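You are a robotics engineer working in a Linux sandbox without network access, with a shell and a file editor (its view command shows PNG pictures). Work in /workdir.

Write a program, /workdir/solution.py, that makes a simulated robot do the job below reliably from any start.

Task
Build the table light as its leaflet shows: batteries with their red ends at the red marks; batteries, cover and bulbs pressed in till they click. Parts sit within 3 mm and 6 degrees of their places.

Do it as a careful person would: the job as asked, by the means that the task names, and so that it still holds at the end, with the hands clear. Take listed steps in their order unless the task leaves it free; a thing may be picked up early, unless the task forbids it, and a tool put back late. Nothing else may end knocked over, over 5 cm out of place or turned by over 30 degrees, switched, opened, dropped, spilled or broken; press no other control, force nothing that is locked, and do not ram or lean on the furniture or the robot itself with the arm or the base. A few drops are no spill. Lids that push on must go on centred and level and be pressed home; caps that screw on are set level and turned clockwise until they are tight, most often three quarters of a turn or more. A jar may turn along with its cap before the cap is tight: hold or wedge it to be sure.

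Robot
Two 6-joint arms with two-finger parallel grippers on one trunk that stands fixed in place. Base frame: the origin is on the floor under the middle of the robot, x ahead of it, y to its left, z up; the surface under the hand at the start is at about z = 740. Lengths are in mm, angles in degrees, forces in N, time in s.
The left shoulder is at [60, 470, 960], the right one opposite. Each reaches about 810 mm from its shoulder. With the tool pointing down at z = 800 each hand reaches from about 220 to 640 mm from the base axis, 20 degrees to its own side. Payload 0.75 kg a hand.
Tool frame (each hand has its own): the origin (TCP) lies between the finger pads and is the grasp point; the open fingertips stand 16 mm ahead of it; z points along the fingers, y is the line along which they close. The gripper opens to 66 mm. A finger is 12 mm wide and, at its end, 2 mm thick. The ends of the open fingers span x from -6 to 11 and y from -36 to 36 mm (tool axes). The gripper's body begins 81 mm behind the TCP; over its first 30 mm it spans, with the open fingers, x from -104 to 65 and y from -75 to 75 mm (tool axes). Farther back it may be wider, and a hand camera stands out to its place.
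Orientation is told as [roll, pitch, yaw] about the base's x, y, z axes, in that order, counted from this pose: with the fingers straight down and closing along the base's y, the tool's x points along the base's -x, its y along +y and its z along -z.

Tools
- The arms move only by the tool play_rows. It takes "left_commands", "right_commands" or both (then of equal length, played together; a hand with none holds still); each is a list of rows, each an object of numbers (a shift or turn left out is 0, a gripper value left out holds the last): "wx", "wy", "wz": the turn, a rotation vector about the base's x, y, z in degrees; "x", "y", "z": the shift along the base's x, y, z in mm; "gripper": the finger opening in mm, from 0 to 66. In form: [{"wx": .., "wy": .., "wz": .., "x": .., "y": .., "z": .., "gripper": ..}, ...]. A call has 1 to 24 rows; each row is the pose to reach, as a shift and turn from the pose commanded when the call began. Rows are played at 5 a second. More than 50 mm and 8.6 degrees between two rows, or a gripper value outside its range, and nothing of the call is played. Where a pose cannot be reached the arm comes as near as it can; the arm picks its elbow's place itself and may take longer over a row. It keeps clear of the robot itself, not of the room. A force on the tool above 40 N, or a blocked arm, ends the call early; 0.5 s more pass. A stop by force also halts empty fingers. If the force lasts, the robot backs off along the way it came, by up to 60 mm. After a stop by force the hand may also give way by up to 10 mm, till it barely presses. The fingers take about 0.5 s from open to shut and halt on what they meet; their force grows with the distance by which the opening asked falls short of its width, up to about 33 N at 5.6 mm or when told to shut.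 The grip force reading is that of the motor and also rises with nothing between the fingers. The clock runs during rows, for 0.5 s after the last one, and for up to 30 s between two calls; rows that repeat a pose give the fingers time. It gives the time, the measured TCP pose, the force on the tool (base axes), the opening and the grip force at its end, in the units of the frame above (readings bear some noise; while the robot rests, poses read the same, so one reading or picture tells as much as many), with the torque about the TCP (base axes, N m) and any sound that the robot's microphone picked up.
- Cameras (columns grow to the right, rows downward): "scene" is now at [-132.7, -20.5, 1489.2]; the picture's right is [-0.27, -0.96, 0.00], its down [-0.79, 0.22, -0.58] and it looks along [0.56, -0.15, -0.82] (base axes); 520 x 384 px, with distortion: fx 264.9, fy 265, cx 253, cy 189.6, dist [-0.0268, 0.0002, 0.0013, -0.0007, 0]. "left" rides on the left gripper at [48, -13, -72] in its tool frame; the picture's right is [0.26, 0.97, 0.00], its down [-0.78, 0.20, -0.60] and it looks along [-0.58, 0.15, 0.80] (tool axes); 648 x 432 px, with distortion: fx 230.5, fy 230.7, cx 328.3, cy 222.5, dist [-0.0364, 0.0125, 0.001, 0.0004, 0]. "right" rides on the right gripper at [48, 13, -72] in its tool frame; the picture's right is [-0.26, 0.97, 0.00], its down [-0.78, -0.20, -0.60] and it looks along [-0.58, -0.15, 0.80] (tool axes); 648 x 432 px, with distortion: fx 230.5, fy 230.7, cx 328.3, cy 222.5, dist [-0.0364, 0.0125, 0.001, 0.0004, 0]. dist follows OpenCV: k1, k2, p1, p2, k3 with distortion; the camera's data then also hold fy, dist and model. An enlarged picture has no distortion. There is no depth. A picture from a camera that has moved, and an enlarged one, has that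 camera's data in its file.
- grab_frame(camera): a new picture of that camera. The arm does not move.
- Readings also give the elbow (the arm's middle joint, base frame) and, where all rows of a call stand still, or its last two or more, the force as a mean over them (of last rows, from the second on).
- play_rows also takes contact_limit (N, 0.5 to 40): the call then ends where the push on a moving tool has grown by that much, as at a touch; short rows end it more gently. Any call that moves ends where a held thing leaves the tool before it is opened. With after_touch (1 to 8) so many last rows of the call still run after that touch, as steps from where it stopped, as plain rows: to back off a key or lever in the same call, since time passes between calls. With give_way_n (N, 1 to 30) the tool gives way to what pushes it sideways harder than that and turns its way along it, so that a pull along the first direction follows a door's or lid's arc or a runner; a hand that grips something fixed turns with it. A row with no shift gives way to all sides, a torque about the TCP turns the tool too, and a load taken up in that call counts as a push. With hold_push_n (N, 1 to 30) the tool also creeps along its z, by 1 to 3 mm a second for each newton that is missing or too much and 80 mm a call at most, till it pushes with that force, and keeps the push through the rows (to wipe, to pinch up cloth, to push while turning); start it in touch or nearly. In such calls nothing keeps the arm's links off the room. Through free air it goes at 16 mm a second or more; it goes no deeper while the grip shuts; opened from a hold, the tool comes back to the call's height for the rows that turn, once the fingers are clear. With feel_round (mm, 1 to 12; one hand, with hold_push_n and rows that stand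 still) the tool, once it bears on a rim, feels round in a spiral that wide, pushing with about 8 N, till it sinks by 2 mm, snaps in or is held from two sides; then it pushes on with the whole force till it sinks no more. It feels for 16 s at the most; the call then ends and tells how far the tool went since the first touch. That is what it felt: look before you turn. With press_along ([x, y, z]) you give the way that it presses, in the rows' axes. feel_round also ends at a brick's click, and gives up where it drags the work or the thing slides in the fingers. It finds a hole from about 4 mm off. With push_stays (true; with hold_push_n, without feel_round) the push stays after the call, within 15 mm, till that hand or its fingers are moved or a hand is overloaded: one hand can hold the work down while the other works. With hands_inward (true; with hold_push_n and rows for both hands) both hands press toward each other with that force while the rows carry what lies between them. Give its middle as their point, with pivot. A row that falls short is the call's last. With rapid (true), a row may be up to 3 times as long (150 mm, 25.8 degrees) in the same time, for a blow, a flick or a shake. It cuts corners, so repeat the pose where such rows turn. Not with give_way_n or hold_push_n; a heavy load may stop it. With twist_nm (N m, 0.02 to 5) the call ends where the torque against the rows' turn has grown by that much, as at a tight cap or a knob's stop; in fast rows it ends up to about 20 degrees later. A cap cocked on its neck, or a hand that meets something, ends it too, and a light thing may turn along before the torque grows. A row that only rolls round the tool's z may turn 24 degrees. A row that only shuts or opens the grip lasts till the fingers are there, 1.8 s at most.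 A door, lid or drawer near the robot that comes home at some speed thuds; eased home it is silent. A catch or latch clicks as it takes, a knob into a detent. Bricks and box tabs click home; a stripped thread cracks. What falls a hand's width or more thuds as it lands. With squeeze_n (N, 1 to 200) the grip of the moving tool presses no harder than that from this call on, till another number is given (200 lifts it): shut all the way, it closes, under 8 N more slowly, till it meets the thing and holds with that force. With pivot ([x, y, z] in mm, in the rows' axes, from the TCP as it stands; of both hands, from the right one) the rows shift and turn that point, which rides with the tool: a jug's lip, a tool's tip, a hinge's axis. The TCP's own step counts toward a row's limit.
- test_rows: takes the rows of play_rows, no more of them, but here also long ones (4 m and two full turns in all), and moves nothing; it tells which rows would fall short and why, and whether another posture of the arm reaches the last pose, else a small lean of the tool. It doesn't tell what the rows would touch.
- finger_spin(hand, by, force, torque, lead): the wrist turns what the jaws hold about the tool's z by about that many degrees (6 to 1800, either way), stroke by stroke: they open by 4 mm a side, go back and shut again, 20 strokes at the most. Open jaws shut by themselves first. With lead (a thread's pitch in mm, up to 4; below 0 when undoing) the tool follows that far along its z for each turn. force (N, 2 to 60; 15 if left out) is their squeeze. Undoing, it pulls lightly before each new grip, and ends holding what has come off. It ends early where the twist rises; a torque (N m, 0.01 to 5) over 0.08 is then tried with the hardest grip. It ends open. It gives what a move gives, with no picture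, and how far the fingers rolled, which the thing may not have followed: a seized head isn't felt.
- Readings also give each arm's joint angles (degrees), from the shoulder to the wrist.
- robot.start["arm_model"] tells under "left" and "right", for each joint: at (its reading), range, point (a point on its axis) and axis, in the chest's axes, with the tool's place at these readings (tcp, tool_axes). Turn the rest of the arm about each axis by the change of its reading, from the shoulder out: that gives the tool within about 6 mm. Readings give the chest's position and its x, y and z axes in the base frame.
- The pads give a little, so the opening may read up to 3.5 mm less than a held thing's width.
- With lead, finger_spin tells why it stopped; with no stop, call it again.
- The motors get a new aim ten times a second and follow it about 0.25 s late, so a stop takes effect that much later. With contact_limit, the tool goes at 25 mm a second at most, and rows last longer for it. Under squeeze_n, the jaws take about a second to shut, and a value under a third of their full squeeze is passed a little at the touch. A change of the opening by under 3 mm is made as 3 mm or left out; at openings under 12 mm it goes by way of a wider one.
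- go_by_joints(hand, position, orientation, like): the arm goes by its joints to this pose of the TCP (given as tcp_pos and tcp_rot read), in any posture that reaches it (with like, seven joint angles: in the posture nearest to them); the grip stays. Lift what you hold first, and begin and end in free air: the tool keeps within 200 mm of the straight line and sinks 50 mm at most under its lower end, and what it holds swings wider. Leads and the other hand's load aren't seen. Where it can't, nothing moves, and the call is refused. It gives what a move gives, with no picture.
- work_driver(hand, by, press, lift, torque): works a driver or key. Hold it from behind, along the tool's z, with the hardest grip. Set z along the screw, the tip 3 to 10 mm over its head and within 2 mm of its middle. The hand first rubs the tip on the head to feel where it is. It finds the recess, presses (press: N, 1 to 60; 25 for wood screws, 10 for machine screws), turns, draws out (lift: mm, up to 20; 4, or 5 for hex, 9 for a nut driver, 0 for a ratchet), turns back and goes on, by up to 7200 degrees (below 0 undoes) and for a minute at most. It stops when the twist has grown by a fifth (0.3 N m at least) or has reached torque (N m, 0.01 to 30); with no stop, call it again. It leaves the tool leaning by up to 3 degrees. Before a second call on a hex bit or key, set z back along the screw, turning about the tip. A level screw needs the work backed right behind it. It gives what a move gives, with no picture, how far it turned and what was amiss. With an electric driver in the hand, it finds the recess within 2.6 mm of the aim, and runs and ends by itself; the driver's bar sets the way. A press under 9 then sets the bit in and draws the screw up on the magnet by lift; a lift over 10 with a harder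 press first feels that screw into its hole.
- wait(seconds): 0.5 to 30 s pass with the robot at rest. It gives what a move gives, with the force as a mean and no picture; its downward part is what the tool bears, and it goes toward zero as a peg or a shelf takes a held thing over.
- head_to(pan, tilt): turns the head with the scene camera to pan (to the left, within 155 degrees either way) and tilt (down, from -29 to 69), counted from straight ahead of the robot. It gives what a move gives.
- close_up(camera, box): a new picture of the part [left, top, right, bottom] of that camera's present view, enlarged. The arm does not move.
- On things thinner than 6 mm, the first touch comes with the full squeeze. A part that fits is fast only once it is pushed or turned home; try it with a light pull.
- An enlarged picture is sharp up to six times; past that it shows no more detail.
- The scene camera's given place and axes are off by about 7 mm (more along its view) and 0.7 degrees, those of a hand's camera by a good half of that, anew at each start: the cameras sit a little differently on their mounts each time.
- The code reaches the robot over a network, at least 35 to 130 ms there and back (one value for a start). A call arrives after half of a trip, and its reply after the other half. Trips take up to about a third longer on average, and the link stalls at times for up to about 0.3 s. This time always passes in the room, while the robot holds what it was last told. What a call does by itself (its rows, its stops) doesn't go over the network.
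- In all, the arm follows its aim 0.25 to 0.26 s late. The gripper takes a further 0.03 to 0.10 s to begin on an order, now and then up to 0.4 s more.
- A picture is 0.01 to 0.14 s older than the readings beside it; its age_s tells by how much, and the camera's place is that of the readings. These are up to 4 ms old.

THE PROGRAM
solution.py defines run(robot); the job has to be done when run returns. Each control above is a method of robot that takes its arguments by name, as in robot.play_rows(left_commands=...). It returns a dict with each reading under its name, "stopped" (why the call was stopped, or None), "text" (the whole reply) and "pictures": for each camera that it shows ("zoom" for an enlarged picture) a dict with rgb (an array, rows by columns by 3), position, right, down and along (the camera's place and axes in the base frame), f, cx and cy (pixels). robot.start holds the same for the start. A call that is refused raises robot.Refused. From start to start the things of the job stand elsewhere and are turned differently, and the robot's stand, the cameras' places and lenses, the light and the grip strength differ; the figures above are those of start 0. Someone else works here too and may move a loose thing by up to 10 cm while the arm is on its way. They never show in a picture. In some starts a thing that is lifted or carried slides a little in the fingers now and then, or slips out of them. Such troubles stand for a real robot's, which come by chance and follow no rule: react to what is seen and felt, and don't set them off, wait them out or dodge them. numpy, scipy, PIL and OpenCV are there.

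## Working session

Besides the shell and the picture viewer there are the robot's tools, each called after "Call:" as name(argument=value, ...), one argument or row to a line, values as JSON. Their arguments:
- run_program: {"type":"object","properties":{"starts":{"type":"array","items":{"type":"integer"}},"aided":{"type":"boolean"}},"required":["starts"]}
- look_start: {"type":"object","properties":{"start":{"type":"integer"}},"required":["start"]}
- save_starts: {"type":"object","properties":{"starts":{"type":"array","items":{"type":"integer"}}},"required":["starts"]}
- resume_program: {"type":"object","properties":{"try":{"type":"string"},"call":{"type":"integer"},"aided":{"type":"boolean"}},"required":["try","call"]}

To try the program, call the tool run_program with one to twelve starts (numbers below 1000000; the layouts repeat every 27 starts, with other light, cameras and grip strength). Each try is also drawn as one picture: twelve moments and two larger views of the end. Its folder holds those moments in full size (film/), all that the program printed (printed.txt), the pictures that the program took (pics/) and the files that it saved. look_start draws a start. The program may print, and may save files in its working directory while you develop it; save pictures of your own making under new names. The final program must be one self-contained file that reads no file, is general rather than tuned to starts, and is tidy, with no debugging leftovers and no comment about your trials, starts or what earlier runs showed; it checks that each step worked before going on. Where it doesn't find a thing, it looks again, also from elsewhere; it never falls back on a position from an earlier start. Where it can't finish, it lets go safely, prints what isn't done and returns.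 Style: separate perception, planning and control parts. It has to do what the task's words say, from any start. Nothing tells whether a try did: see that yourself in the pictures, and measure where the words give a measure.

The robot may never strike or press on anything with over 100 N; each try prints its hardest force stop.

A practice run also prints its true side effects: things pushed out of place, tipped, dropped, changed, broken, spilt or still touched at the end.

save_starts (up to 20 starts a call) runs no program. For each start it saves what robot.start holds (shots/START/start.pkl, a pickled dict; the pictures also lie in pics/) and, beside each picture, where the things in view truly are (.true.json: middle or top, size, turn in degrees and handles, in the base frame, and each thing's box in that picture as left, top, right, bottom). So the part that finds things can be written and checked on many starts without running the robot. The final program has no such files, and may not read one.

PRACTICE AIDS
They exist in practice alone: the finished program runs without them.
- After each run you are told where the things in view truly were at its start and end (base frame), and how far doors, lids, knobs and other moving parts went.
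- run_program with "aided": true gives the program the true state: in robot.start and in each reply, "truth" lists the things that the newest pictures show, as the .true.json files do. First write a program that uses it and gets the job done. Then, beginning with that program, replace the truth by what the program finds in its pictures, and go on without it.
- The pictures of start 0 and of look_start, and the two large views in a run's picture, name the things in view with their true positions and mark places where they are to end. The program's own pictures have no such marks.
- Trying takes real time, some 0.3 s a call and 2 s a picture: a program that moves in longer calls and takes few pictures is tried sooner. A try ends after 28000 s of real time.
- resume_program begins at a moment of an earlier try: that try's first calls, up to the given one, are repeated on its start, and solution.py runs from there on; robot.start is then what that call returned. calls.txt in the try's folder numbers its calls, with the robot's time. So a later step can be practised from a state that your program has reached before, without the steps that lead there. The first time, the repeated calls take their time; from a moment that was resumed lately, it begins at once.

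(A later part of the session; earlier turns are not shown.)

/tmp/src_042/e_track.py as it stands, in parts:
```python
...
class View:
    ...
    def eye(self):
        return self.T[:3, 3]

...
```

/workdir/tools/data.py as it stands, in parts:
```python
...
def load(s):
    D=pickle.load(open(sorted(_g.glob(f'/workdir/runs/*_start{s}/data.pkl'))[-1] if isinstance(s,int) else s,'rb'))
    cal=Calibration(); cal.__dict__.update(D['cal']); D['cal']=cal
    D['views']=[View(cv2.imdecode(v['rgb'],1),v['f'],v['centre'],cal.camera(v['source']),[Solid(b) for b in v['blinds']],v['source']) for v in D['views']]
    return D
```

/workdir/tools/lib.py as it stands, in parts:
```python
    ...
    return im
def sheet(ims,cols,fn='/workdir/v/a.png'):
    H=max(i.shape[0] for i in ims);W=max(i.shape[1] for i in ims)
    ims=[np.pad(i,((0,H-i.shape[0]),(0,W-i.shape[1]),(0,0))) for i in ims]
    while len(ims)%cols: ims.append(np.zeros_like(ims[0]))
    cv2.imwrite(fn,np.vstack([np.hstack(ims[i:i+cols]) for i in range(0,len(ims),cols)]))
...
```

Call:
run_program(
  starts=[200,201,202,203,204,205,206,207,208,209,210,211],
)

```text
start 200: the program ran to its end; ended at 1321 s after 1043 calls; force stops 1, the hardest at 40 N; side effects: none; picture: runs/042_start200/film.png
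truly, at the start (base frame, mm): table light base middle [500.0, 18.0, 761.0], turned 32.0 degrees; short stem middle [285.0, 306.0, 758.0], turned 98.0 degrees; red shade middle [330.0, -246.0, 768.0], turned -26.0 degrees; medium stem middle [453.0, 317.0, 788.0], turned 3.0 degrees; yellow shade middle [604.0, -160.0, 768.0], turned 46.0 degrees; tall stem middle [288.0, 376.0, 798.0], turned -35.0 degrees; green shade middle [319.0, -328.0, 768.0], turned -125.0 degrees; medium stem middle [340.0, 238.0, 789.0], turned 90.0 degrees; purple shade middle [315.0, -165.0, 768.0], turned -143.0 degrees; short stem middle [405.0, 191.0, 778.0], turned 73.0 degrees; blue shade middle [418.0, -335.0, 768.0], turned -12.0 degrees; push-in bulb middle [460.0, 468.0, 747.0], turned -76.0 degrees; push-in bulb middle [304.0, 123.0, 747.0], turned -90.0 degrees; push-in bulb middle [613.0, 393.0, 755.0], turned 40.0 degrees; push-in bulb middle [303.0, 427.0, 755.0], turned -112.0 degrees; push-in bulb middle [550.0, 309.0, 755.0], turned -53.0 degrees
truly, at the end (base frame, mm): table light base middle [410.0, -17.0, 761.0], turned -7.0 degrees; short stem middle [513.0, -2.0, 782.0], turned -37.0 degrees; red shade middle [314.0, 22.0, 817.0], turned 55.0 degrees; medium stem middle [463.0, 5.0, 792.0], turned 73.0 degrees; yellow shade middle [364.0, 16.0, 837.0], turned 25.0 degrees; tall stem middle [413.0, 10.0, 802.0], turned 85.0 degrees; green shade middle [413.0, 11.0, 857.0], turned 119.0 degrees; medium stem middle [364.0, 16.0, 792.0], turned -130.0 degrees; purple shade middle [464.0, 4.0, 837.0], turned 66.0 degrees; short stem middle [314.0, 22.0, 782.0], turned 104.0 degrees; blue shade middle [512.0, -2.0, 817.0], turned -163.0 degrees; push-in bulb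 middle [513.0, -2.0, 824.0], turned -136.0 degrees; push-in bulb middle [463.0, 5.0, 844.0], turned 180.0 degrees; push-in bulb middle [413.0, 10.0, 864.0], turned 46.0 degrees; push-in bulb middle [364.0, 16.0, 844.0], turned -119.0 degrees; push-in bulb middle [314.0, 22.0, 824.0], turned 76.0 degrees
bulb: no click here, so it is tried elsewhere
bulb: no click here, so it is tried elsewhere
bulb: no click here, so it is tried elsewhere
bulb: no click here, so it is tried elsewhere
bulb: no click here, so it is tried elsewhere
the left arm stopped: stopped in row 3 (left hand): the force on the tool passed its limit at 40 N (the readings are from after the stop); the commanded pose is now the measured one
The light is built.

start 201: the program ran to its end; ended at 1407 s after 1091 calls; force stops 0; side effects: none; picture: runs/042_start201/film.png
truly, at the start (base frame, mm): table light base middle [502.0, 26.0, 761.0], turned -21.0 degrees; short stem middle [542.0, 252.0, 778.0], turned -67.0 degrees; red shade middle [286.0, -242.0, 765.0], turned 122.0 degrees; medium stem middle [464.0, 425.0, 788.0], turned -81.0 degrees; yellow shade middle [533.0, -329.0, 768.0], turned -173.0 degrees; tall stem middle [529.0, 432.0, 798.0], turned -94.0 degrees; green shade middle [441.0, -246.0, 768.0], turned 123.0 degrees; medium stem middle [297.0, 171.0, 780.0], turned -62.0 degrees; purple shade middle [356.0, -261.0, 768.0], turned -9.0 degrees; short stem middle [439.0, 285.0, 778.0], turned 105.0 degrees; blue shade middle [439.0, -154.0, 768.0], turned 43.0 degrees; push-in bulb middle [299.0, 393.0, 755.0], turned -17.0 degrees; push-in bulb middle [596.0, 366.0, 755.0], turned -101.0 degrees; push-in bulb middle [570.0, 167.0, 747.0],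 turned -85.0 degrees; push-in bulb middle [531.0, 327.0, 755.0], turned 141.0 degrees; push-in bulb middle [516.0, 382.0, 755.0], turned -164.0 degrees
truly, at the end (base frame, mm): table light base middle [407.0, -3.0, 761.0], turned -6.0 degrees; short stem middle [311.0, 35.0, 782.0], turned -117.0 degrees; red shade middle [311.0, 35.0, 817.0], turned -57.0 degrees; medium stem middle [360.0, 30.0, 792.0], turned -130.0 degrees; yellow shade middle [360.0, 30.0, 837.0], turned 107.0 degrees; tall stem middle [410.0, 25.0, 802.0], turned 177.0 degrees; green shade middle [409.0, 25.0, 857.0], turned 3.0 degrees; medium stem middle [460.0, 20.0, 792.0], turned 77.0 degrees; purple shade middle [460.0, 20.0, 837.0], turned 57.0 degrees; short stem middle [509.0, 15.0, 782.0], turned -15.0 degrees; blue shade middle [509.0, 15.0, 817.0], turned 162.0 degrees; push-in bulb middle [311.0, 35.0, 824.0], turned 82.0 degrees; push-in bulb middle [460.0, 20.0, 844.0], turned 66.0 degrees; push-in bulb middle [410.0, 25.0, 864.0], turned 60.0 degrees; push-in bulb middle [360.0, 30.0, 844.0], turned -154.0 degrees; battery middle [376.0, -26.0, 780.0], turned -7.0 degrees
battery: it does not go in
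bulb: no click here, so it is tried elsewhere
bulb: no click here, so it is tried elsewhere
bulb: not found where it was
bulb: no click here, so it is tried elsewhere
bulb: no click here, so it is tried elsewhere
the fingers met something on the way down
The light is built.

start 202: the program ran to its end; ended at 1241 s after 926 calls; force stops 0; side effects: none; picture: runs/042_start202/film.png
truly, at the start (base frame, mm): table light base middle [517.0, 48.0, 761.0], turned 145.0 degrees; short stem middle [273.0, 345.0, 770.0], turned -69.0 degrees; red shade middle [268.0, -354.0, 764.0], turned 140.0 degrees; medium stem middle [441.0, 376.0, 788.0], turned 168.0 degrees; yellow shade middle [304.0, -279.0, 768.0], turned -119.0 degrees; tall stem middle [342.0, 383.0, 799.0], turned 90.0 degrees; green shade middle [375.0, -236.0, 768.0], turned 140.0 degrees; medium stem middle [394.0, 166.0, 757.0], turned 178.0 degrees; purple shade middle [572.0, -240.0, 768.0], turned 19.0 degrees; short stem middle [465.0, 444.0, 770.0], turned -135.0 degrees; blue shade middle [569.0, -318.0, 768.0], turned -92.0 degrees; push-in bulb middle [610.0, 204.0, 755.0], turned -166.0 degrees; push-in bulb middle [579.0, 409.0, 755.0], turned -75.0 degrees; push-in bulb middle [289.0, 407.0, 755.0], turned -139.0 degrees; push-in bulb middle [582.0, 253.0, 755.0], turned -76.0 degrees; push-in bulb middle [621.0, 415.0, 755.0], turned 174.0 degrees
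truly, at the end (base frame, mm): table light base middle [457.0, -11.0, 761.0], turned -175.0 degrees; red shade middle [558.0, -30.0, 817.0], turned -19.0 degrees; medium stem middle [509.0, -35.0, 792.0], turned -114.0 degrees; yellow shade middle [509.0, -34.0, 837.0], turned -39.0 degrees; tall stem middle [459.0, -38.0, 802.0], turned -169.0 degrees; green shade middle [459.0, -38.0, 857.0], turned 10.0 degrees; medium stem middle [409.0, -43.0, 792.0], turned -99.0 degrees; purple shade middle [409.0, -44.0, 837.0], turned 2.0 degrees; short stem middle [558.0, -30.0, 782.0], turned 122.0 degrees; blue shade middle [359.0, -48.0, 817.0], turned -131.0 degrees; push-in bulb middle [558.0, -30.0, 824.0], turned 128.0 degrees; push-in bulb middle [409.0, -43.0, 844.0], turned -144.0 degrees; push-in bulb middle [509.0, -35.0, 844.0], turned 83.0 degrees; push-in bulb middle [359.0, -47.0, 824.0], turned 152.0 degrees; battery middle [426.0, 14.0, 780.0], turned -176.0 degrees; battery cover middle [454.0, 16.0, 781.0], turned -176.0 degrees
stem: not found where it was
bulb: no click here, so it is tried elsewhere
bulb: no click here, so it is tried elsewhere
bulb: no click here, so it is tried elsewhere
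The light is built.

start 203: the program ran to its end; ended at 971 s after 714 calls; force stops 0; side effects: none; picture: runs/042_start203/film.png
truly, at the start (base frame, mm): table light base middle [389.0, -66.0, 761.0], turned -17.0 degrees; short stem middle [429.0, 294.0, 767.0], turned 120.0 degrees; red shade middle [396.0, -473.0, 768.0], turned -132.0 degrees; medium stem middle [424.0, 103.0, 788.0], turned 5.0 degrees; yellow shade middle [547.0, -348.0, 768.0], turned -31.0 degrees; tall stem middle [491.0, 348.0, 790.0], turned -86.0 degrees; green shade middle [225.0, -418.0, 766.0], turned 120.0 degrees; medium stem middle [222.0, 251.0, 780.0], turned 106.0 degrees; purple shade middle [559.0, -244.0, 768.0], turned 29.0 degrees; short stem middle [287.0, 85.0, 778.0], turned 98.0 degrees; blue shade middle [369.0, -308.0, 768.0], turned -75.0 degrees; push-in bulb middle [504.0, 288.0, 755.0], turned 88.0 degrees; push-in bulb middle [512.0, 201.0, 755.0], turned 37.0 degrees; push-in bulb middle [492.0, 169.0, 755.0], turned 120.0 degrees; push-in bulb middle [223.0, 105.0, 747.0], turned -104.0 degrees; battery middle [568.0, 302.0, 755.0], turned -7.0 degrees
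truly, at the end (base frame, mm): table light base middle [388.0, -64.0, 761.0], turned -17.0 degrees; short stem middle [301.0, -8.0, 782.0], turned -17.0 degrees; red shade middle [301.0, -9.0, 817.0], turned 99.0 degrees; medium stem middle [349.0, -22.0, 792.0], turned -34.0 degrees; yellow shade middle [350.0, -23.0, 837.0], turned -41.0 degrees; green shade middle [397.0, -37.0, 857.0], turned -69.0 degrees; medium stem middle [444.0, -52.0, 792.0], turned -134.0 degrees; purple shade middle [444.0, -53.0, 837.0], turned 18.0 degrees; short stem middle [492.0, -67.0, 782.0], turned 77.0 degrees; blue shade middle [493.0, -67.0, 817.0], turned 149.0 degrees; push-in bulb middle [349.0, -22.0, 844.0], turned 8.0 degrees; push-in bulb middle [397.0, -37.0, 864.0], turned -170.0 degrees; push-in bulb middle [444.0, -52.0, 844.0], turned 81.0 degrees; push-in bulb middle [301.0, -8.0, 824.0], turned 53.0 degrees; battery middle [353.0, -81.0, 780.0], turned -17.0 degrees; battery middle [408.0, -98.0, 780.0], turned -16.0 degrees
bulb: no click here, so it is tried elsewhere
The light is built.

start 204: the program ran to its end; ended at 1164 s after 871 calls; force stops 0; side effects: none; picture: runs/042_start204/film.png
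truly, at the start (base frame, mm): table light base middle [411.0, 31.0, 761.0], turned 160.0 degrees; short stem middle [452.0, 244.0, 778.0], turned 83.0 degrees; red shade middle [456.0, -344.0, 768.0], turned 17.0 degrees; medium stem middle [309.0, 214.0, 788.0], turned -74.0 degrees; yellow shade middle [301.0, -149.0, 768.0], turned -163.0 degrees; tall stem middle [600.0, 350.0, 798.0], turned 94.0 degrees; green shade middle [461.0, -269.0, 768.0], turned 90.0 degrees; medium stem middle [514.0, 358.0, 788.0], turned -131.0 degrees; purple shade middle [269.0, -276.0, 764.0], turned 146.0 degrees; short stem middle [424.0, 181.0, 778.0], turned -7.0 degrees; blue shade middle [312.0, -385.0, 765.0], turned 125.0 degrees; push-in bulb middle [586.0, 418.0, 755.0], turned 106.0 degrees; push-in bulb middle [589.0, 196.0, 755.0], turned -127.0 degrees; push-in bulb middle [614.0, 306.0, 755.0], turned 54.0 degrees; push-in bulb middle [534.0, 237.0, 755.0], turned 87.0 degrees; push-in bulb middle [637.0, 161.0, 747.0], turned -17.0 degrees
truly, at the end (base frame, mm): table light base middle [410.0, 31.0, 761.0], turned 161.0 degrees; short stem middle [306.0, 38.0, 782.0], turned -136.0 degrees; red shade middle [494.0, -29.0, 817.0], turned -3.0 degrees; medium stem middle [354.0, 21.0, 792.0], turned -151.0 degrees; yellow shade middle [448.0, -13.0, 837.0], turned 37.0 degrees; tall stem middle [400.0, 5.0, 802.0], turned 53.0 degrees; green shade middle [400.0, 4.0, 857.0], turned 169.0 degrees; medium stem middle [448.0, -12.0, 792.0], turned 139.0 degrees; purple shade middle [354.0, 21.0, 837.0], turned -30.0 degrees; short stem middle [495.0, -28.0, 782.0], turned -96.0 degrees; blue shade middle [307.0, 37.0, 817.0], turned -136.0 degrees; push-in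 bulb middle [495.0, -28.0, 824.0], turned 65.0 degrees; push-in bulb middle [448.0, -12.0, 844.0], turned 68.0 degrees; push-in bulb middle [400.0, 5.0, 864.0], turned 88.0 degrees; push-in bulb middle [354.0, 21.0, 844.0], turned -171.0 degrees; push-in bulb middle [306.0, 38.0, 824.0], turned 90.0 degrees
bulb: no click here, so it is tried elsewhere
bulb: no click here, so it is tried elsewhere
bulb: no click here, so it is tried elsewhere
bulb: no click here, so it is tried elsewhere
The light is built.

start 205: the program ran to its end; ended at 1124 s after 819 calls; force stops 0; side effects: none; picture: runs/042_start205/film.png
truly, at the start (base frame, mm): table light base middle [410.0, -115.0, 761.0], turned -46.0 degrees; short stem middle [226.0, 162.0, 770.0], turned -63.0 degrees; red shade middle [429.0, -480.0, 768.0], turned -47.0 degrees; medium stem middle [423.0, 272.0, 788.0], turned 101.0 degrees; yellow shade middle [441.0, -296.0, 768.0], turned -115.0 degrees; tall stem middle [468.0, 161.0, 798.0], turned 45.0 degrees; green shade middle [260.0, -481.0, 768.0], turned -71.0 degrees; medium stem middle [244.0, 50.0, 788.0], turned 75.0 degrees; purple shade middle [231.0, -391.0, 764.0], turned -40.0 degrees; short stem middle [355.0, 124.0, 779.0], turned 90.0 degrees; blue shade middle [357.0, -502.0, 768.0], turned 147.0 degrees; push-in bulb middle [544.0, 191.0, 755.0], turned 39.0 degrees; push-in bulb middle [405.0, 62.0, 755.0], turned -9.0 degrees; push-in bulb middle [564.0, 150.0, 755.0], turned 21.0 degrees; push-in bulb middle [504.0, 78.0, 755.0], turned 35.0 degrees; push-in bulb middle [588.0, 42.0, 747.0], turned -66.0 degrees
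truly, at the end (base frame, mm): table light base middle [360.0, -63.0, 761.0], turned -25.0 degrees; short stem middle [281.0, 3.0, 782.0], turned -82.0 degrees; red shade middle [280.0, 4.0, 817.0], turned -176.0 degrees; medium stem middle [327.0, -17.0, 792.0], turned -148.0 degrees; yellow shade middle [327.0, -18.0, 837.0], turned 85.0 degrees; tall stem middle [372.0, -38.0, 802.0], turned -24.0 degrees; green shade middle [372.0, -38.0, 857.0], turned 159.0 degrees; medium stem middle [417.0, -59.0, 792.0], turned -65.0 degrees; purple shade middle [417.0, -58.0, 837.0], turned -79.0 degrees; short stem middle [463.0, -80.0, 782.0], turned -153.0 degrees; blue shade middle [463.0, -80.0, 817.0], turned -114.0 degrees; push-in bulb middle [463.0, -80.0, 824.0], turned 107.0 degrees; push-in bulb middle [327.0, -17.0, 844.0], turned -178.0 degrees; push-in bulb middle [372.0, -38.0, 864.0], turned -157.0 degrees; push-in bulb middle [417.0, -59.0, 844.0], turned 57.0 degrees; push-in bulb middle [281.0, 3.0, 824.0], turned 116.0 degrees
the right arm stopped: stopped in row 6 (right hand): the held thing left the tool; the commanded pose is now the measured one
bulb: no click here, so it is tried elsewhere
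The light is built.

start 206: the program ran to its end; ended at 1302 s after 996 calls; force stops 0; side effects: none; picture: runs/042_start206/film.png
truly, at the start (base frame, mm): table light base middle [459.0, -67.0, 761.0], turned 171.0 degrees; short stem middle [257.0, 312.0, 778.0], turned 40.0 degrees; red shade middle [264.0, -300.0, 768.0], turned 120.0 degrees; medium stem middle [225.0, 243.0, 780.0], turned 110.0 degrees; yellow shade middle [545.0, -361.0, 768.0], turned -104.0 degrees; tall stem middle [391.0, 193.0, 798.0], turned -80.0 degrees; green shade middle [224.0, -384.0, 765.0], turned 15.0 degrees; medium stem middle [482.0, 195.0, 788.0], turned -10.0 degrees; purple shade middle [338.0, -487.0, 766.0], turned 133.0 degrees; short stem middle [396.0, 109.0, 778.0], turned 112.0 degrees; blue shade middle [340.0, -228.0, 768.0], turned -100.0 degrees; push-in bulb middle [451.0, 330.0, 755.0], turned 108.0 degrees; push-in bulb middle [244.0, 109.0, 755.0], turned 175.0 degrees; push-in bulb middle [600.0, 273.0, 747.0], turned 32.0 degrees; push-in bulb middle [545.0, 136.0, 755.0], turned 87.0 degrees; push-in bulb middle [579.0, 76.0, 747.0], turned -73.0 degrees
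truly, at the end (base frame, mm): table light base middle [387.0, -9.0, 761.0], turned 172.0 degrees; short stem middle [482.0, -51.0, 782.0], turned 141.0 degrees; red shade middle [482.0, -51.0, 817.0], turned -31.0 degrees; medium stem middle [334.0, -30.0, 792.0], turned -97.0 degrees; yellow shade middle [433.0, -45.0, 837.0], turned 166.0 degrees; tall stem middle [383.0, -37.0, 802.0], turned -149.0 degrees; green shade middle [383.0, -37.0, 857.0], turned -176.0 degrees; medium stem middle [433.0, -44.0, 792.0], turned 70.0 degrees; purple shade middle [333.0, -30.0, 837.0], turned -140.0 degrees; short stem middle [284.0, -23.0, 782.0], turned -48.0 degrees; blue shade middle [284.0, -24.0, 817.0], turned 99.0 degrees; push-in bulb middle [482.0, -51.0, 824.0], turned 95.0 degrees; push-in bulb middle [334.0, -30.0, 844.0], turned -163.0 degrees; push-in bulb middle [433.0, -44.0, 844.0], turned 85.0 degrees; push-in bulb middle [284.0, -23.0, 824.0], turned 125.0 degrees; battery middle [419.0, 14.0, 780.0], turned 173.0 degrees
bulb: no click here, so it is tried elsewhere
bulb: no click here, so it is tried elsewhere
bulb: no click here, so it is tried elsewhere
bulb: no click here, so it is tried elsewhere
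The light is built.

start 207: the program ran to its end; ended at 1380 s after 1036 calls; force stops 0; side effects: none; picture: runs/042_start207/film.png
truly, at the start (base frame, mm): table light base middle [530.0, -52.0, 761.0], turned 12.0 degrees; short stem middle [321.0, 144.0, 770.0], turned 147.0 degrees; red shade middle [340.0, -244.0, 768.0], turned -157.0 degrees; medium stem middle [633.0, 235.0, 788.0], turned -137.0 degrees; yellow shade middle [416.0, -215.0, 768.0], turned 31.0 degrees; tall stem middle [493.0, 206.0, 798.0], turned -122.0 degrees; green shade middle [482.0, -229.0, 768.0], turned -30.0 degrees; medium stem middle [429.0, 121.0, 780.0], turned 19.0 degrees; purple shade middle [473.0, -405.0, 768.0], turned 111.0 degrees; short stem middle [605.0, 414.0, 754.0], turned 170.0 degrees; blue shade middle [475.0, -321.0, 768.0], turned -154.0 degrees; push-in bulb middle [582.0, 306.0, 755.0], turned 155.0 degrees; push-in bulb middle [600.0, 155.0, 755.0], turned -144.0 degrees; push-in bulb middle [514.0, 116.0, 747.0], turned -80.0 degrees; push-in bulb middle [495.0, 352.0, 755.0], turned 168.0 degrees; battery middle [653.0, 348.0, 755.0], turned -82.0 degrees
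truly, at the end (base frame, mm): table light base middle [428.0, -19.0, 761.0], turned 81.0 degrees; red shade middle [384.0, -113.0, 817.0], turned 123.0 degrees; medium stem middle [392.0, -64.0, 792.0], turned 173.0 degrees; yellow shade middle [391.0, -63.0, 837.0], turned -50.0 degrees; tall stem middle [400.0, -15.0, 802.0], turned -93.0 degrees; green shade middle [401.0, -15.0, 857.0], turned -61.0 degrees; medium stem middle [407.0, 35.0, 792.0], turned -141.0 degrees; purple shade middle [408.0, 35.0, 837.0], turned 71.0 degrees; blue shade middle [415.0, 84.0, 817.0], turned 126.0 degrees; push-in bulb middle [384.0, -113.0, 824.0], turned 163.0 degrees; push-in bulb middle [392.0, -64.0, 844.0], turned 166.0 degrees; push-in bulb middle [400.0, -15.0, 864.0], turned 57.0 degrees; push-in bulb middle [407.0, 35.0, 844.0], turned 166.0 degrees; push-in bulb middle [415.0, 84.0, 824.0], turned 44.0 degrees; battery cover middle [454.0, -23.0, 781.0], turned -99.0 degrees; red tiffin tin middle [379.0, 552.0, 763.0], turned -90.0 degrees
stem: it does not go in
bulb: no click here, so it is tried elsewhere
bulb: no click here, so it is tried elsewhere
bulb: not found where it was
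The light is built.

start 208: the program ran to its end; ended at 1349 s after 1023 calls; force stops 0; side effects: none; picture: runs/042_start208/film.png
truly, at the start (base frame, mm): table light base middle [434.0, 22.0, 761.0], turned 90.0 degrees; short stem middle [566.0, 156.0, 754.0], turned -68.0 degrees; red shade middle [624.0, -246.0, 768.0], turned 46.0 degrees; medium stem middle [684.0, 329.0, 780.0], turned 35.0 degrees; yellow shade middle [634.0, -107.0, 764.0], turned 83.0 degrees; tall stem middle [325.0, 328.0, 790.0], turned 168.0 degrees; green shade middle [456.0, -353.0, 768.0], turned 17.0 degrees; medium stem middle [352.0, 233.0, 788.0], turned -79.0 degrees; purple shade middle [322.0, -339.0, 765.0], turned 107.0 degrees; short stem middle [490.0, 337.0, 778.0], turned -17.0 degrees; blue shade middle [451.0, -235.0, 768.0], turned -85.0 degrees; push-in bulb middle [510.0, 460.0, 747.0], turned -23.0 degrees; push-in bulb middle [667.0, 264.0, 755.0], turned 113.0 degrees; push-in bulb middle [615.0, 394.0, 755.0], turned 42.0 degrees; push-in bulb middle [497.0, 158.0, 747.0], turned -177.0 degrees; push-in bulb middle [614.0, 319.0, 755.0], turned 52.0 degrees
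truly, at the end (base frame, mm): table light base middle [432.0, 22.0, 761.0], turned 91.0 degrees; short stem middle [403.0, 122.0, 782.0], turned 25.0 degrees; red shade middle [405.0, -78.0, 817.0], turned 116.0 degrees; medium stem middle [404.0, 72.0, 792.0], turned -45.0 degrees; yellow shade middle [404.0, -27.0, 837.0], turned 146.0 degrees; tall stem middle [404.0, 22.0, 802.0], turned 8.0 degrees; green shade middle [404.0, 21.0, 857.0], turned -31.0 degrees; medium stem middle [405.0, -28.0, 792.0], turned 131.0 degrees; purple shade middle [404.0, 72.0, 837.0], turned 28.0 degrees; blue shade middle [403.0, 121.0, 817.0], turned -6.0 degrees; push-in bulb middle [404.0, 72.0, 844.0], turned 62.0 degrees; push-in bulb middle [404.0, 22.0, 864.0], turned -175.0 degrees; push-in bulb middle [405.0, -28.0, 844.0], turned 20.0 degrees; push-in bulb middle [403.0, 122.0, 824.0], turned -91.0 degrees; battery middle [459.0, -6.0, 780.0], turned 92.0 degrees; battery middle [459.0, 51.0, 780.0], turned 91.0 degrees
bulb: no click here, so it is tried elsewhere
bulb: no click here, so it is tried elsewhere
bulb: no click here, so it is tried elsewhere
bulb: no click here, so it is tried elsewhere
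the grip missed
The light is built.

start 209: the program ran to its end; ended at 1126 s after 885 calls; force stops 0; side effects: none; picture: runs/042_start209/film.png
truly, at the start (base frame, mm): table light base middle [463.0, 24.0, 761.0], turned -157.0 degrees; short stem middle [299.0, 323.0, 778.0], turned 60.0 degrees; red shade middle [284.0, -185.0, 765.0], turned -92.0 degrees; medium stem middle [398.0, 172.0, 780.0], turned 74.0 degrees; yellow shade middle [436.0, -142.0, 768.0], turned -58.0 degrees; tall stem middle [530.0, 324.0, 798.0], turned -7.0 degrees; green shade middle [565.0, -125.0, 768.0], turned 46.0 degrees; medium stem middle [460.0, 318.0, 788.0], turned 83.0 degrees; purple shade middle [467.0, -347.0, 768.0], turned -84.0 degrees; short stem middle [530.0, 429.0, 778.0], turned 85.0 degrees; blue shade middle [375.0, -111.0, 764.0], turned 179.0 degrees; push-in bulb middle [264.0, 429.0, 747.0], turned -167.0 degrees; push-in bulb middle [532.0, 274.0, 755.0], turned -166.0 degrees; push-in bulb middle [522.0, 223.0, 755.0], turned -162.0 degrees; battery middle [597.0, 141.0, 747.0], turned 153.0 degrees; battery middle [609.0, 304.0, 755.0], turned -41.0 degrees
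truly, at the end (base frame, mm): table light base middle [464.0, 25.0, 761.0], turned -157.0 degrees; short stem middle [382.0, -40.0, 782.0], turned 111.0 degrees; red shade middle [567.0, 39.0, 817.0], turned -52.0 degrees; medium stem middle [521.0, 19.0, 792.0], turned -154.0 degrees; yellow shade middle [521.0, 19.0, 837.0], turned -146.0 degrees; tall stem middle [475.0, -1.0, 802.0], turned 83.0 degrees; green shade middle [475.0, -2.0, 857.0], turned 57.0 degrees; medium stem middle [429.0, -20.0, 792.0], turned 34.0 degrees; purple shade middle [429.0, -20.0, 837.0], turned 26.0 degrees; blue shade middle [382.0, -40.0, 817.0], turned 110.0 degrees; push-in bulb middle [521.0, 19.0, 844.0], turned -82.0 degrees; push-in bulb middle [475.0, -1.0, 864.0], turned 96.0 degrees; push-in bulb middle [429.0, -20.0, 844.0], turned 118.0 degrees; battery middle [479.0, 61.0, 780.0], turned -157.0 degrees; battery middle [427.0, 39.0, 781.0], turned -158.0 degrees; battery cover middle [453.0, 50.0, 781.0], turned 23.0 degrees
bulb: no click here, so it is tried elsewhere
bulb: no click here, so it is tried elsewhere
bulb: no click here, so it is tried elsewhere
bulb: no click here, so it is tried elsewhere
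bulb: no click here, so it is tried elsewhere
bulb: no click here, so it is tried elsewhere
The light is built.

start 210: the program ran to its end; ended at 1476 s after 1217 calls; force stops 0; side effects: none; picture: runs/042_start210/film.png
truly, at the start (base frame, mm): table light base middle [512.0, -31.0, 761.0], turned 23.0 degrees; short stem middle [390.0, 260.0, 779.0], turned 90.0 degrees; red shade middle [600.0, -289.0, 768.0], turned -179.0 degrees; medium stem middle [321.0, 253.0, 780.0], turned 96.0 degrees; yellow shade middle [359.0, -410.0, 768.0], turned -74.0 degrees; tall stem middle [661.0, 244.0, 798.0], turned 43.0 degrees; green shade middle [658.0, -304.0, 768.0], turned -130.0 degrees; medium stem middle [585.0, 327.0, 788.0], turned 174.0 degrees; purple shade middle [671.0, -237.0, 768.0], turned -108.0 degrees; short stem middle [641.0, 150.0, 778.0], turned 93.0 degrees; blue shade middle [418.0, -385.0, 768.0], turned -167.0 degrees; push-in bulb middle [338.0, 190.0, 755.0], turned -112.0 degrees; push-in bulb middle [375.0, 121.0, 747.0], turned 3.0 degrees; push-in bulb middle [493.0, 284.0, 755.0], turned 21.0 degrees; push-in bulb middle [348.0, 356.0, 755.0], turned 167.0 degrees; battery middle [582.0, 142.0, 755.0], turned 9.0 degrees
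truly, at the end (base frame, mm): table light base middle [432.0, -13.0, 761.0], turned 89.0 degrees; red shade middle [402.0, -112.0, 817.0], turned -90.0 degrees; medium stem middle [405.0, 38.0, 792.0], turned -54.0 degrees; yellow shade middle [403.0, -62.0, 837.0], turned -115.0 degrees; tall stem middle [404.0, -12.0, 802.0], turned -27.0 degrees; green shade middle [404.0, -12.0, 857.0], turned -71.0 degrees; medium stem middle [403.0, -62.0, 792.0], turned 74.0 degrees; purple shade middle [405.0, 38.0, 837.0], turned -68.0 degrees; blue shade middle [405.0, 87.0, 817.0], turned 93.0 degrees; push-in bulb middle [403.0, -112.0, 824.0], turned -179.0 degrees; push-in bulb middle [403.0, -62.0, 844.0], turned -175.0 degrees; push-in bulb middle [404.0, -12.0, 864.0], turned 154.0 degrees; push-in bulb middle [405.0, 38.0, 844.0], turned 98.0 degrees; push-in bulb middle [405.0, 87.0, 824.0], turned 106.0 degrees; battery cover middle [459.0, -13.0, 781.0], turned -91.0 degrees; red tiffin tin middle [379.0, 552.0, 763.0], turned -90.0 degrees
the fingers met something on the way down
cover: not found where it was
the fingers met something on the way down
the fingers met something on the way down
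the fingers met something on the way down
the fingers met something on the way down
the fingers met something on the way down
the fingers met something on the way down
the fingers met something on the way down
the fingers met something on the way down
the grip missed
the grip missed
the grip missed
bulb: no click here, so it is tried elsewhere
bulb: no click here, so it is tried elsewhere
bulb: no click here, so it is tried elsewhere
bulb: no click here, so it is tried elsewhere
bulb: no click here, so it is tried elsewhere
The light is built.

start 211: the program ran to its end; ended at 1132 s after 831 calls; force stops 0; side effects: none; picture: runs/042_start211/film.png
truly, at the start (base frame, mm): table light base middle [492.0, -82.0, 761.0], turned 87.0 degrees; short stem middle [542.0, 237.0, 778.0], turned -31.0 degrees; red shade middle [529.0, -300.0, 768.0], turned -36.0 degrees; medium stem middle [512.0, 67.0, 774.0], turned -31.0 degrees; yellow shade middle [665.0, -367.0, 768.0], turned -73.0 degrees; tall stem middle [440.0, 282.0, 799.0], turned 90.0 degrees; green shade middle [602.0, -262.0, 768.0], turned 112.0 degrees; medium stem middle [440.0, 138.0, 789.0], turned 90.0 degrees; purple shade middle [583.0, -386.0, 768.0], turned -139.0 degrees; short stem middle [377.0, 182.0, 770.0], turned -157.0 degrees; blue shade middle [490.0, -424.0, 768.0], turned -73.0 degrees; push-in bulb middle [656.0, 194.0, 755.0], turned -131.0 degrees; push-in bulb middle [371.0, 229.0, 747.0], turned -164.0 degrees; push-in bulb middle [420.0, 383.0, 747.0], turned -104.0 degrees; push-in bulb middle [394.0, 74.0, 747.0], turned -46.0 degrees; push-in bulb middle [629.0, 344.0, 747.0], turned 174.0 degrees
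truly, at the end (base frame, mm): table light base middle [455.0, -80.0, 761.0], turned 99.0 degrees; short stem middle [412.0, 14.0, 782.0], turned 59.0 degrees; red shade middle [443.0, -183.0, 817.0], turned -7.0 degrees; medium stem middle [435.0, -133.0, 792.0], turned -5.0 degrees; yellow shade middle [435.0, -134.0, 837.0], turned 17.0 degrees; tall stem middle [428.0, -84.0, 802.0], turned -54.0 degrees; green shade middle [427.0, -84.0, 857.0], turned 171.0 degrees; medium stem middle [420.0, -35.0, 792.0], turned -9.0 degrees; purple shade middle [419.0, -34.0, 837.0], turned -109.0 degrees; short stem middle [442.0, -183.0, 782.0], turned -81.0 degrees; blue shade middle [412.0, 14.0, 817.0], turned -108.0 degrees; push-in bulb middle [412.0, 14.0, 824.0], turned 98.0 degrees; push-in bulb middle [420.0, -35.0, 844.0], turned -36.0 degrees; push-in bulb middle [428.0, -84.0, 864.0], turned 65.0 degrees; push-in bulb middle [435.0, -133.0, 844.0], turned -79.0 degrees; push-in bulb middle [442.0, -183.0, 824.0], turned -3.0 degrees
stem: not found where it was
The light is built.
```

```bash
cd /workdir; cp solution.py /tmp/solution_042.py; ls runs/042_start200 runs/042_start200/film; ls runs/042_start200/pics | tail -4; python3 -c "
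from PIL import Image; import glob
print(Image.open('runs/042_start200/film.png').size, [ (f.split('/')[-1],Image.open(f).size) for f in sorted(glob.glob('runs/042_start200/film/*.png'))[-4:]])"
```

```text
runs/042_start200:
calls.txt
film
film.png
pics
printed.txt
solution.py

runs/042_start200/film:
00_0s.png
01_45s.png
02_119s.png
03_179s.png
04_259s.png
05_360s.png
06_534s.png
07_695s.png
08_856s.png
09_1051s.png
10_1183s.png
11_1321s.png
995_zoom.json
995_zoom.png
997_zoom.json
997_zoom.png
(1280, 1000) [('08_856s.png', (640, 400)), ('09_1051s.png', (640, 400)), ('10_1183s.png', (640, 400)), ('11_1321s.png', (640, 400))]
```

View /workdir/runs/042_start200/film.png

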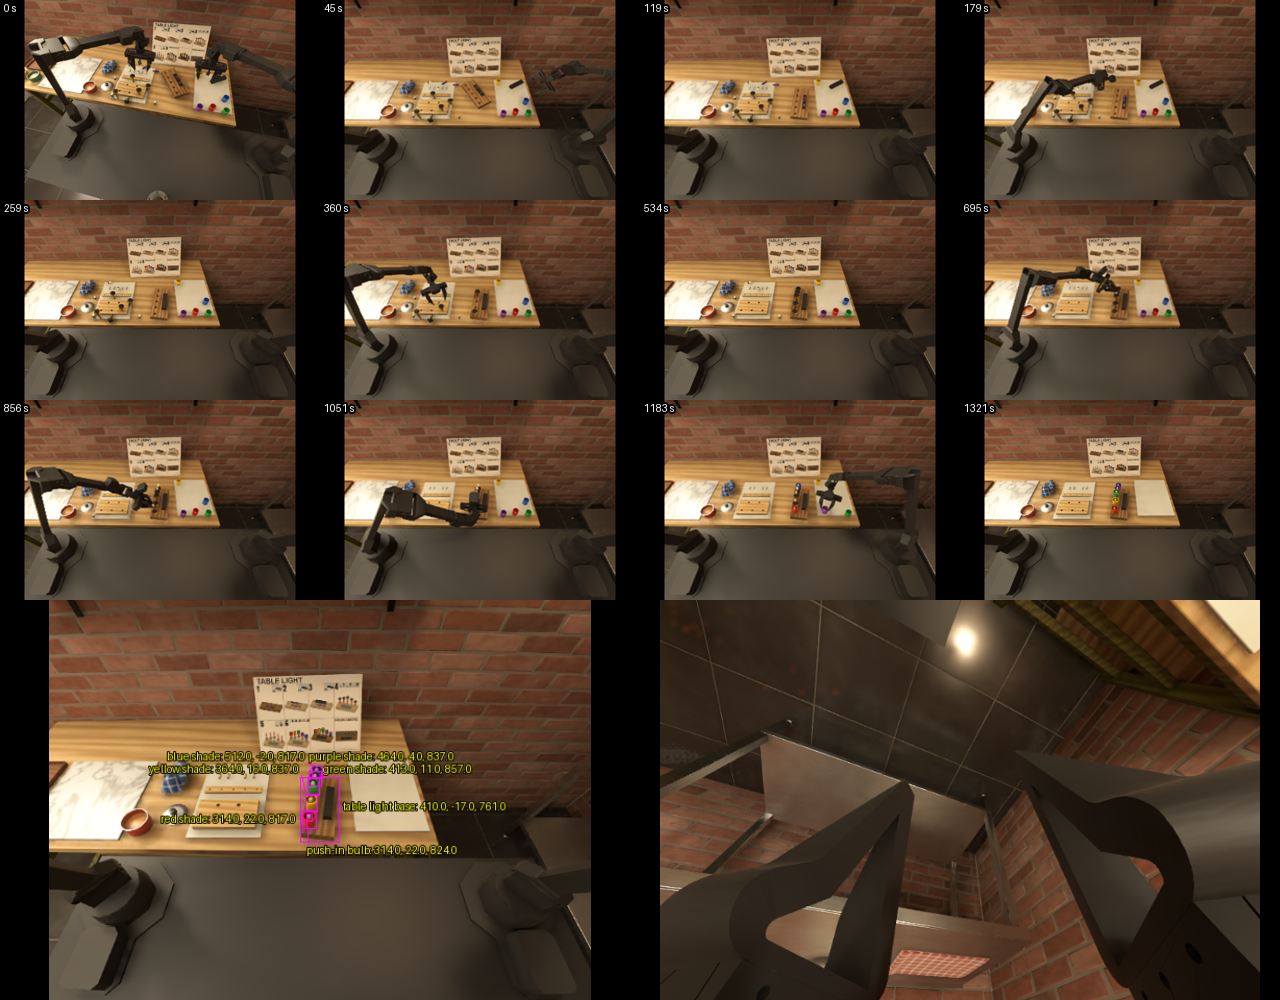

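```bash
cd /workdir; cat > tools/ends.py <<'E'
"""ends.py BATCH start:x,y ...: the last zoom that shows the base, cropped -> v/a.png"""
import sys,glob,json,re,cv2,numpy as np
ims=[]
for a in sys.argv[2:]:
    s,xy=a.split(':'); P=np.r_[[float(v) for v in xy.split(',')],800]
    fs=sorted(glob.glob(f'/workdir/runs/{sys.argv[1]}_start{s}/pics/*_zoom.json'),key=lambda f:int(f.split('/')[-1].split('_')[0]))[-9:]
    best=None
    for f in fs:
        c=json.load(open(f)); im=cv2.imread(f[:-5]+'.png')
        d=P-np.array(c['position']); z=d@np.array(c['along']); uv=np.array([c['cx'],c['cy']])+c['f']*np.array([d@np.array(c['right']),d@np.array(c['down'])])/z
        m=min(*uv,*(np.array(im.shape[1::-1])-uv))
        if best is None or m>best[0]: best=(m,im,uv,c['f']/z)
    m,im,uv,k=best; z=1.25/k
    out=cv2.warpAffine(im,np.c_[z*np.eye(2),np.array([160,175])-z*uv],(320,350),flags=cv2.INTER_CUBIC)
    out=np.clip((out/255.)**.7*270,0,255).astype(np.uint8); cv2.putText(out,s,(3,16),0,.6,(255,255,0),2); ims.append(out)
while len(ims)%4: ims.append(0*ims[0])
cv2.imwrite('/workdir/v/a.png',np.vstack([np.hstack(ims[i:i+4]) for i in range(0,len(ims),4)]))
E
cat runs/042_start200/pics/997_zoom.json | head -c 600; echo; python3 tools/ends.py 042 200:410,-17 201:407,-3 202:457,-11 203:388,-64 204:410,31 205:360,-63 206:387,-9 207:428,-19 208:432,22 209:464,25 210:432,-13 211:455,-80
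```

```text
{"position": [382.8, 11.4, 949.9], "right": [0.087, 0.9873, 0.1331], "down": [0.3305, -0.1546, 0.9311], "along": [0.9398, -0.037, -0.3398], "f": 367.9, "cx": 340.3, "cy": 366.2, "age_s": 0.14}
```

View /workdir/v/a.png

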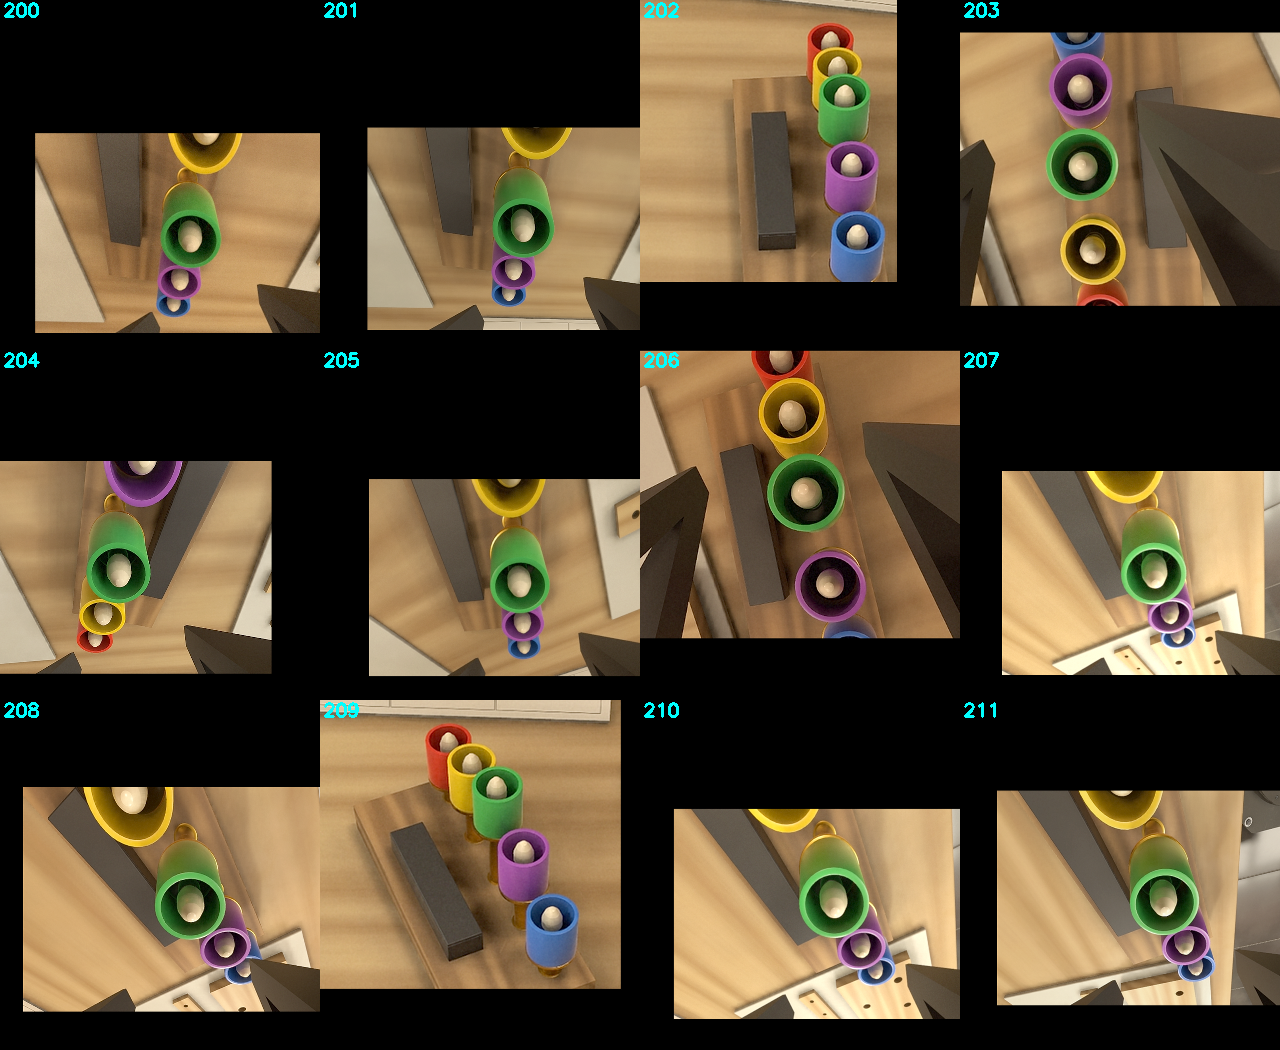

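```bash
cd /workdir; sed -i "s/        d=P-np.array/        if c['position'][2]<1300: continue\n        d=P-np.array/; s/\[-9:\]/[-12:]/; s/z=1.25\/k/z=1.2\/k/" tools/ends.py; python3 tools/ends.py 042 200:410,-17 201:407,-3 202:457,-11 203:388,-64 204:410,31 205:360,-63 206:387,-9 207:428,-19 208:432,22 209:464,25 210:432,-13 211:455,-80
cat > /tmp/m.py <<'E'
import numpy as np
# base x,y,yaw; then true x,y,z of the red, yellow, green, purple, blue shades
D={200:[410,-17,-7, 314,22,817, 364,16,837, 413,11,857, 464,4,837, 512,-2,817],
201:[407,-3,-6, 311,35,817, 360,30,837, 409,25,857, 460,20,837, 509,15,817],
202:[457,-11,-175, 558,-30,817, 509,-34,837, 459,-38,857, 409,-44,837, 359,-48,817],
203:[388,-64,-17, 301,-9,817, 350,-23,837, 397,-37,857, 444,-53,837, 493,-67,817],
204:[410,31,161, 494,-29,817, 448,-13,837, 400,4,857, 354,21,837, 307,37,817],
205:[360,-63,-25, 280,4,817, 327,-18,837, 372,-38,857, 417,-58,837, 463,-80,817],
206:[387,-9,172, 482,-51,817, 433,-45,837, 383,-37,857, 333,-30,837, 284,-24,817],
207:[428,-19,81, 384,-113,817, 391,-63,837, 401,-15,857, 408,35,837, 415,84,817],
208:[432,22,91, 405,-78,817, 404,-27,837, 404,21,857, 404,72,837, 403,121,817],
209:[464,25,-157, 567,39,817, 521,19,837, 475,-2,857, 429,-20,837, 382,-40,817],
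210:[432,-13,89, 402,-112,817, 403,-62,837, 404,-12,857, 405,38,837, 405,87,817],
211:[455,-80,99, 443,-183,817, 435,-134,837, 427,-84,857, 419,-34,837, 412,14,817]}
for s,d in D.items():
    a=np.radians(d[2]); R=np.array([[np.cos(a),-np.sin(a)],[np.sin(a),np.cos(a)]]); P=np.array(d[3:],float).reshape(5,3)
    want=np.c_[np.array([(50*i,28) for i in range(-2,3)])@R.T+d[:2],[817,837,857,837,817]]
    print(s,np.linalg.norm(P-want,axis=1).round(1))
E
python3 /tmp/m.py
```

```text
200 [1.  0.9 0.5 1.2 0.9]
201 [0.6 0.2 0.9 0.5 0.7]
202 [1.1 0.6 1.  1.  0.9]
203 [1.1 1.7 0.8 1.2 1.3]
204 [1.7 1.3 1.  0.4 0.7]
205 [1.4 1.6 0.4 0.8 0.5]
206 [0.4 1.4 0.3 0.6 1.2]
207 [0.8 1.8 0.8 0.3 1. ]
208 [0.9 1.7 0.5 1.  0.9]
209 [0.7 0.2 1.2 0.3 0.9]
210 [0.6 0.5 0.5 0.5 0.9]
211 [0.1 0.3 0.5 1.1 0.5]
```

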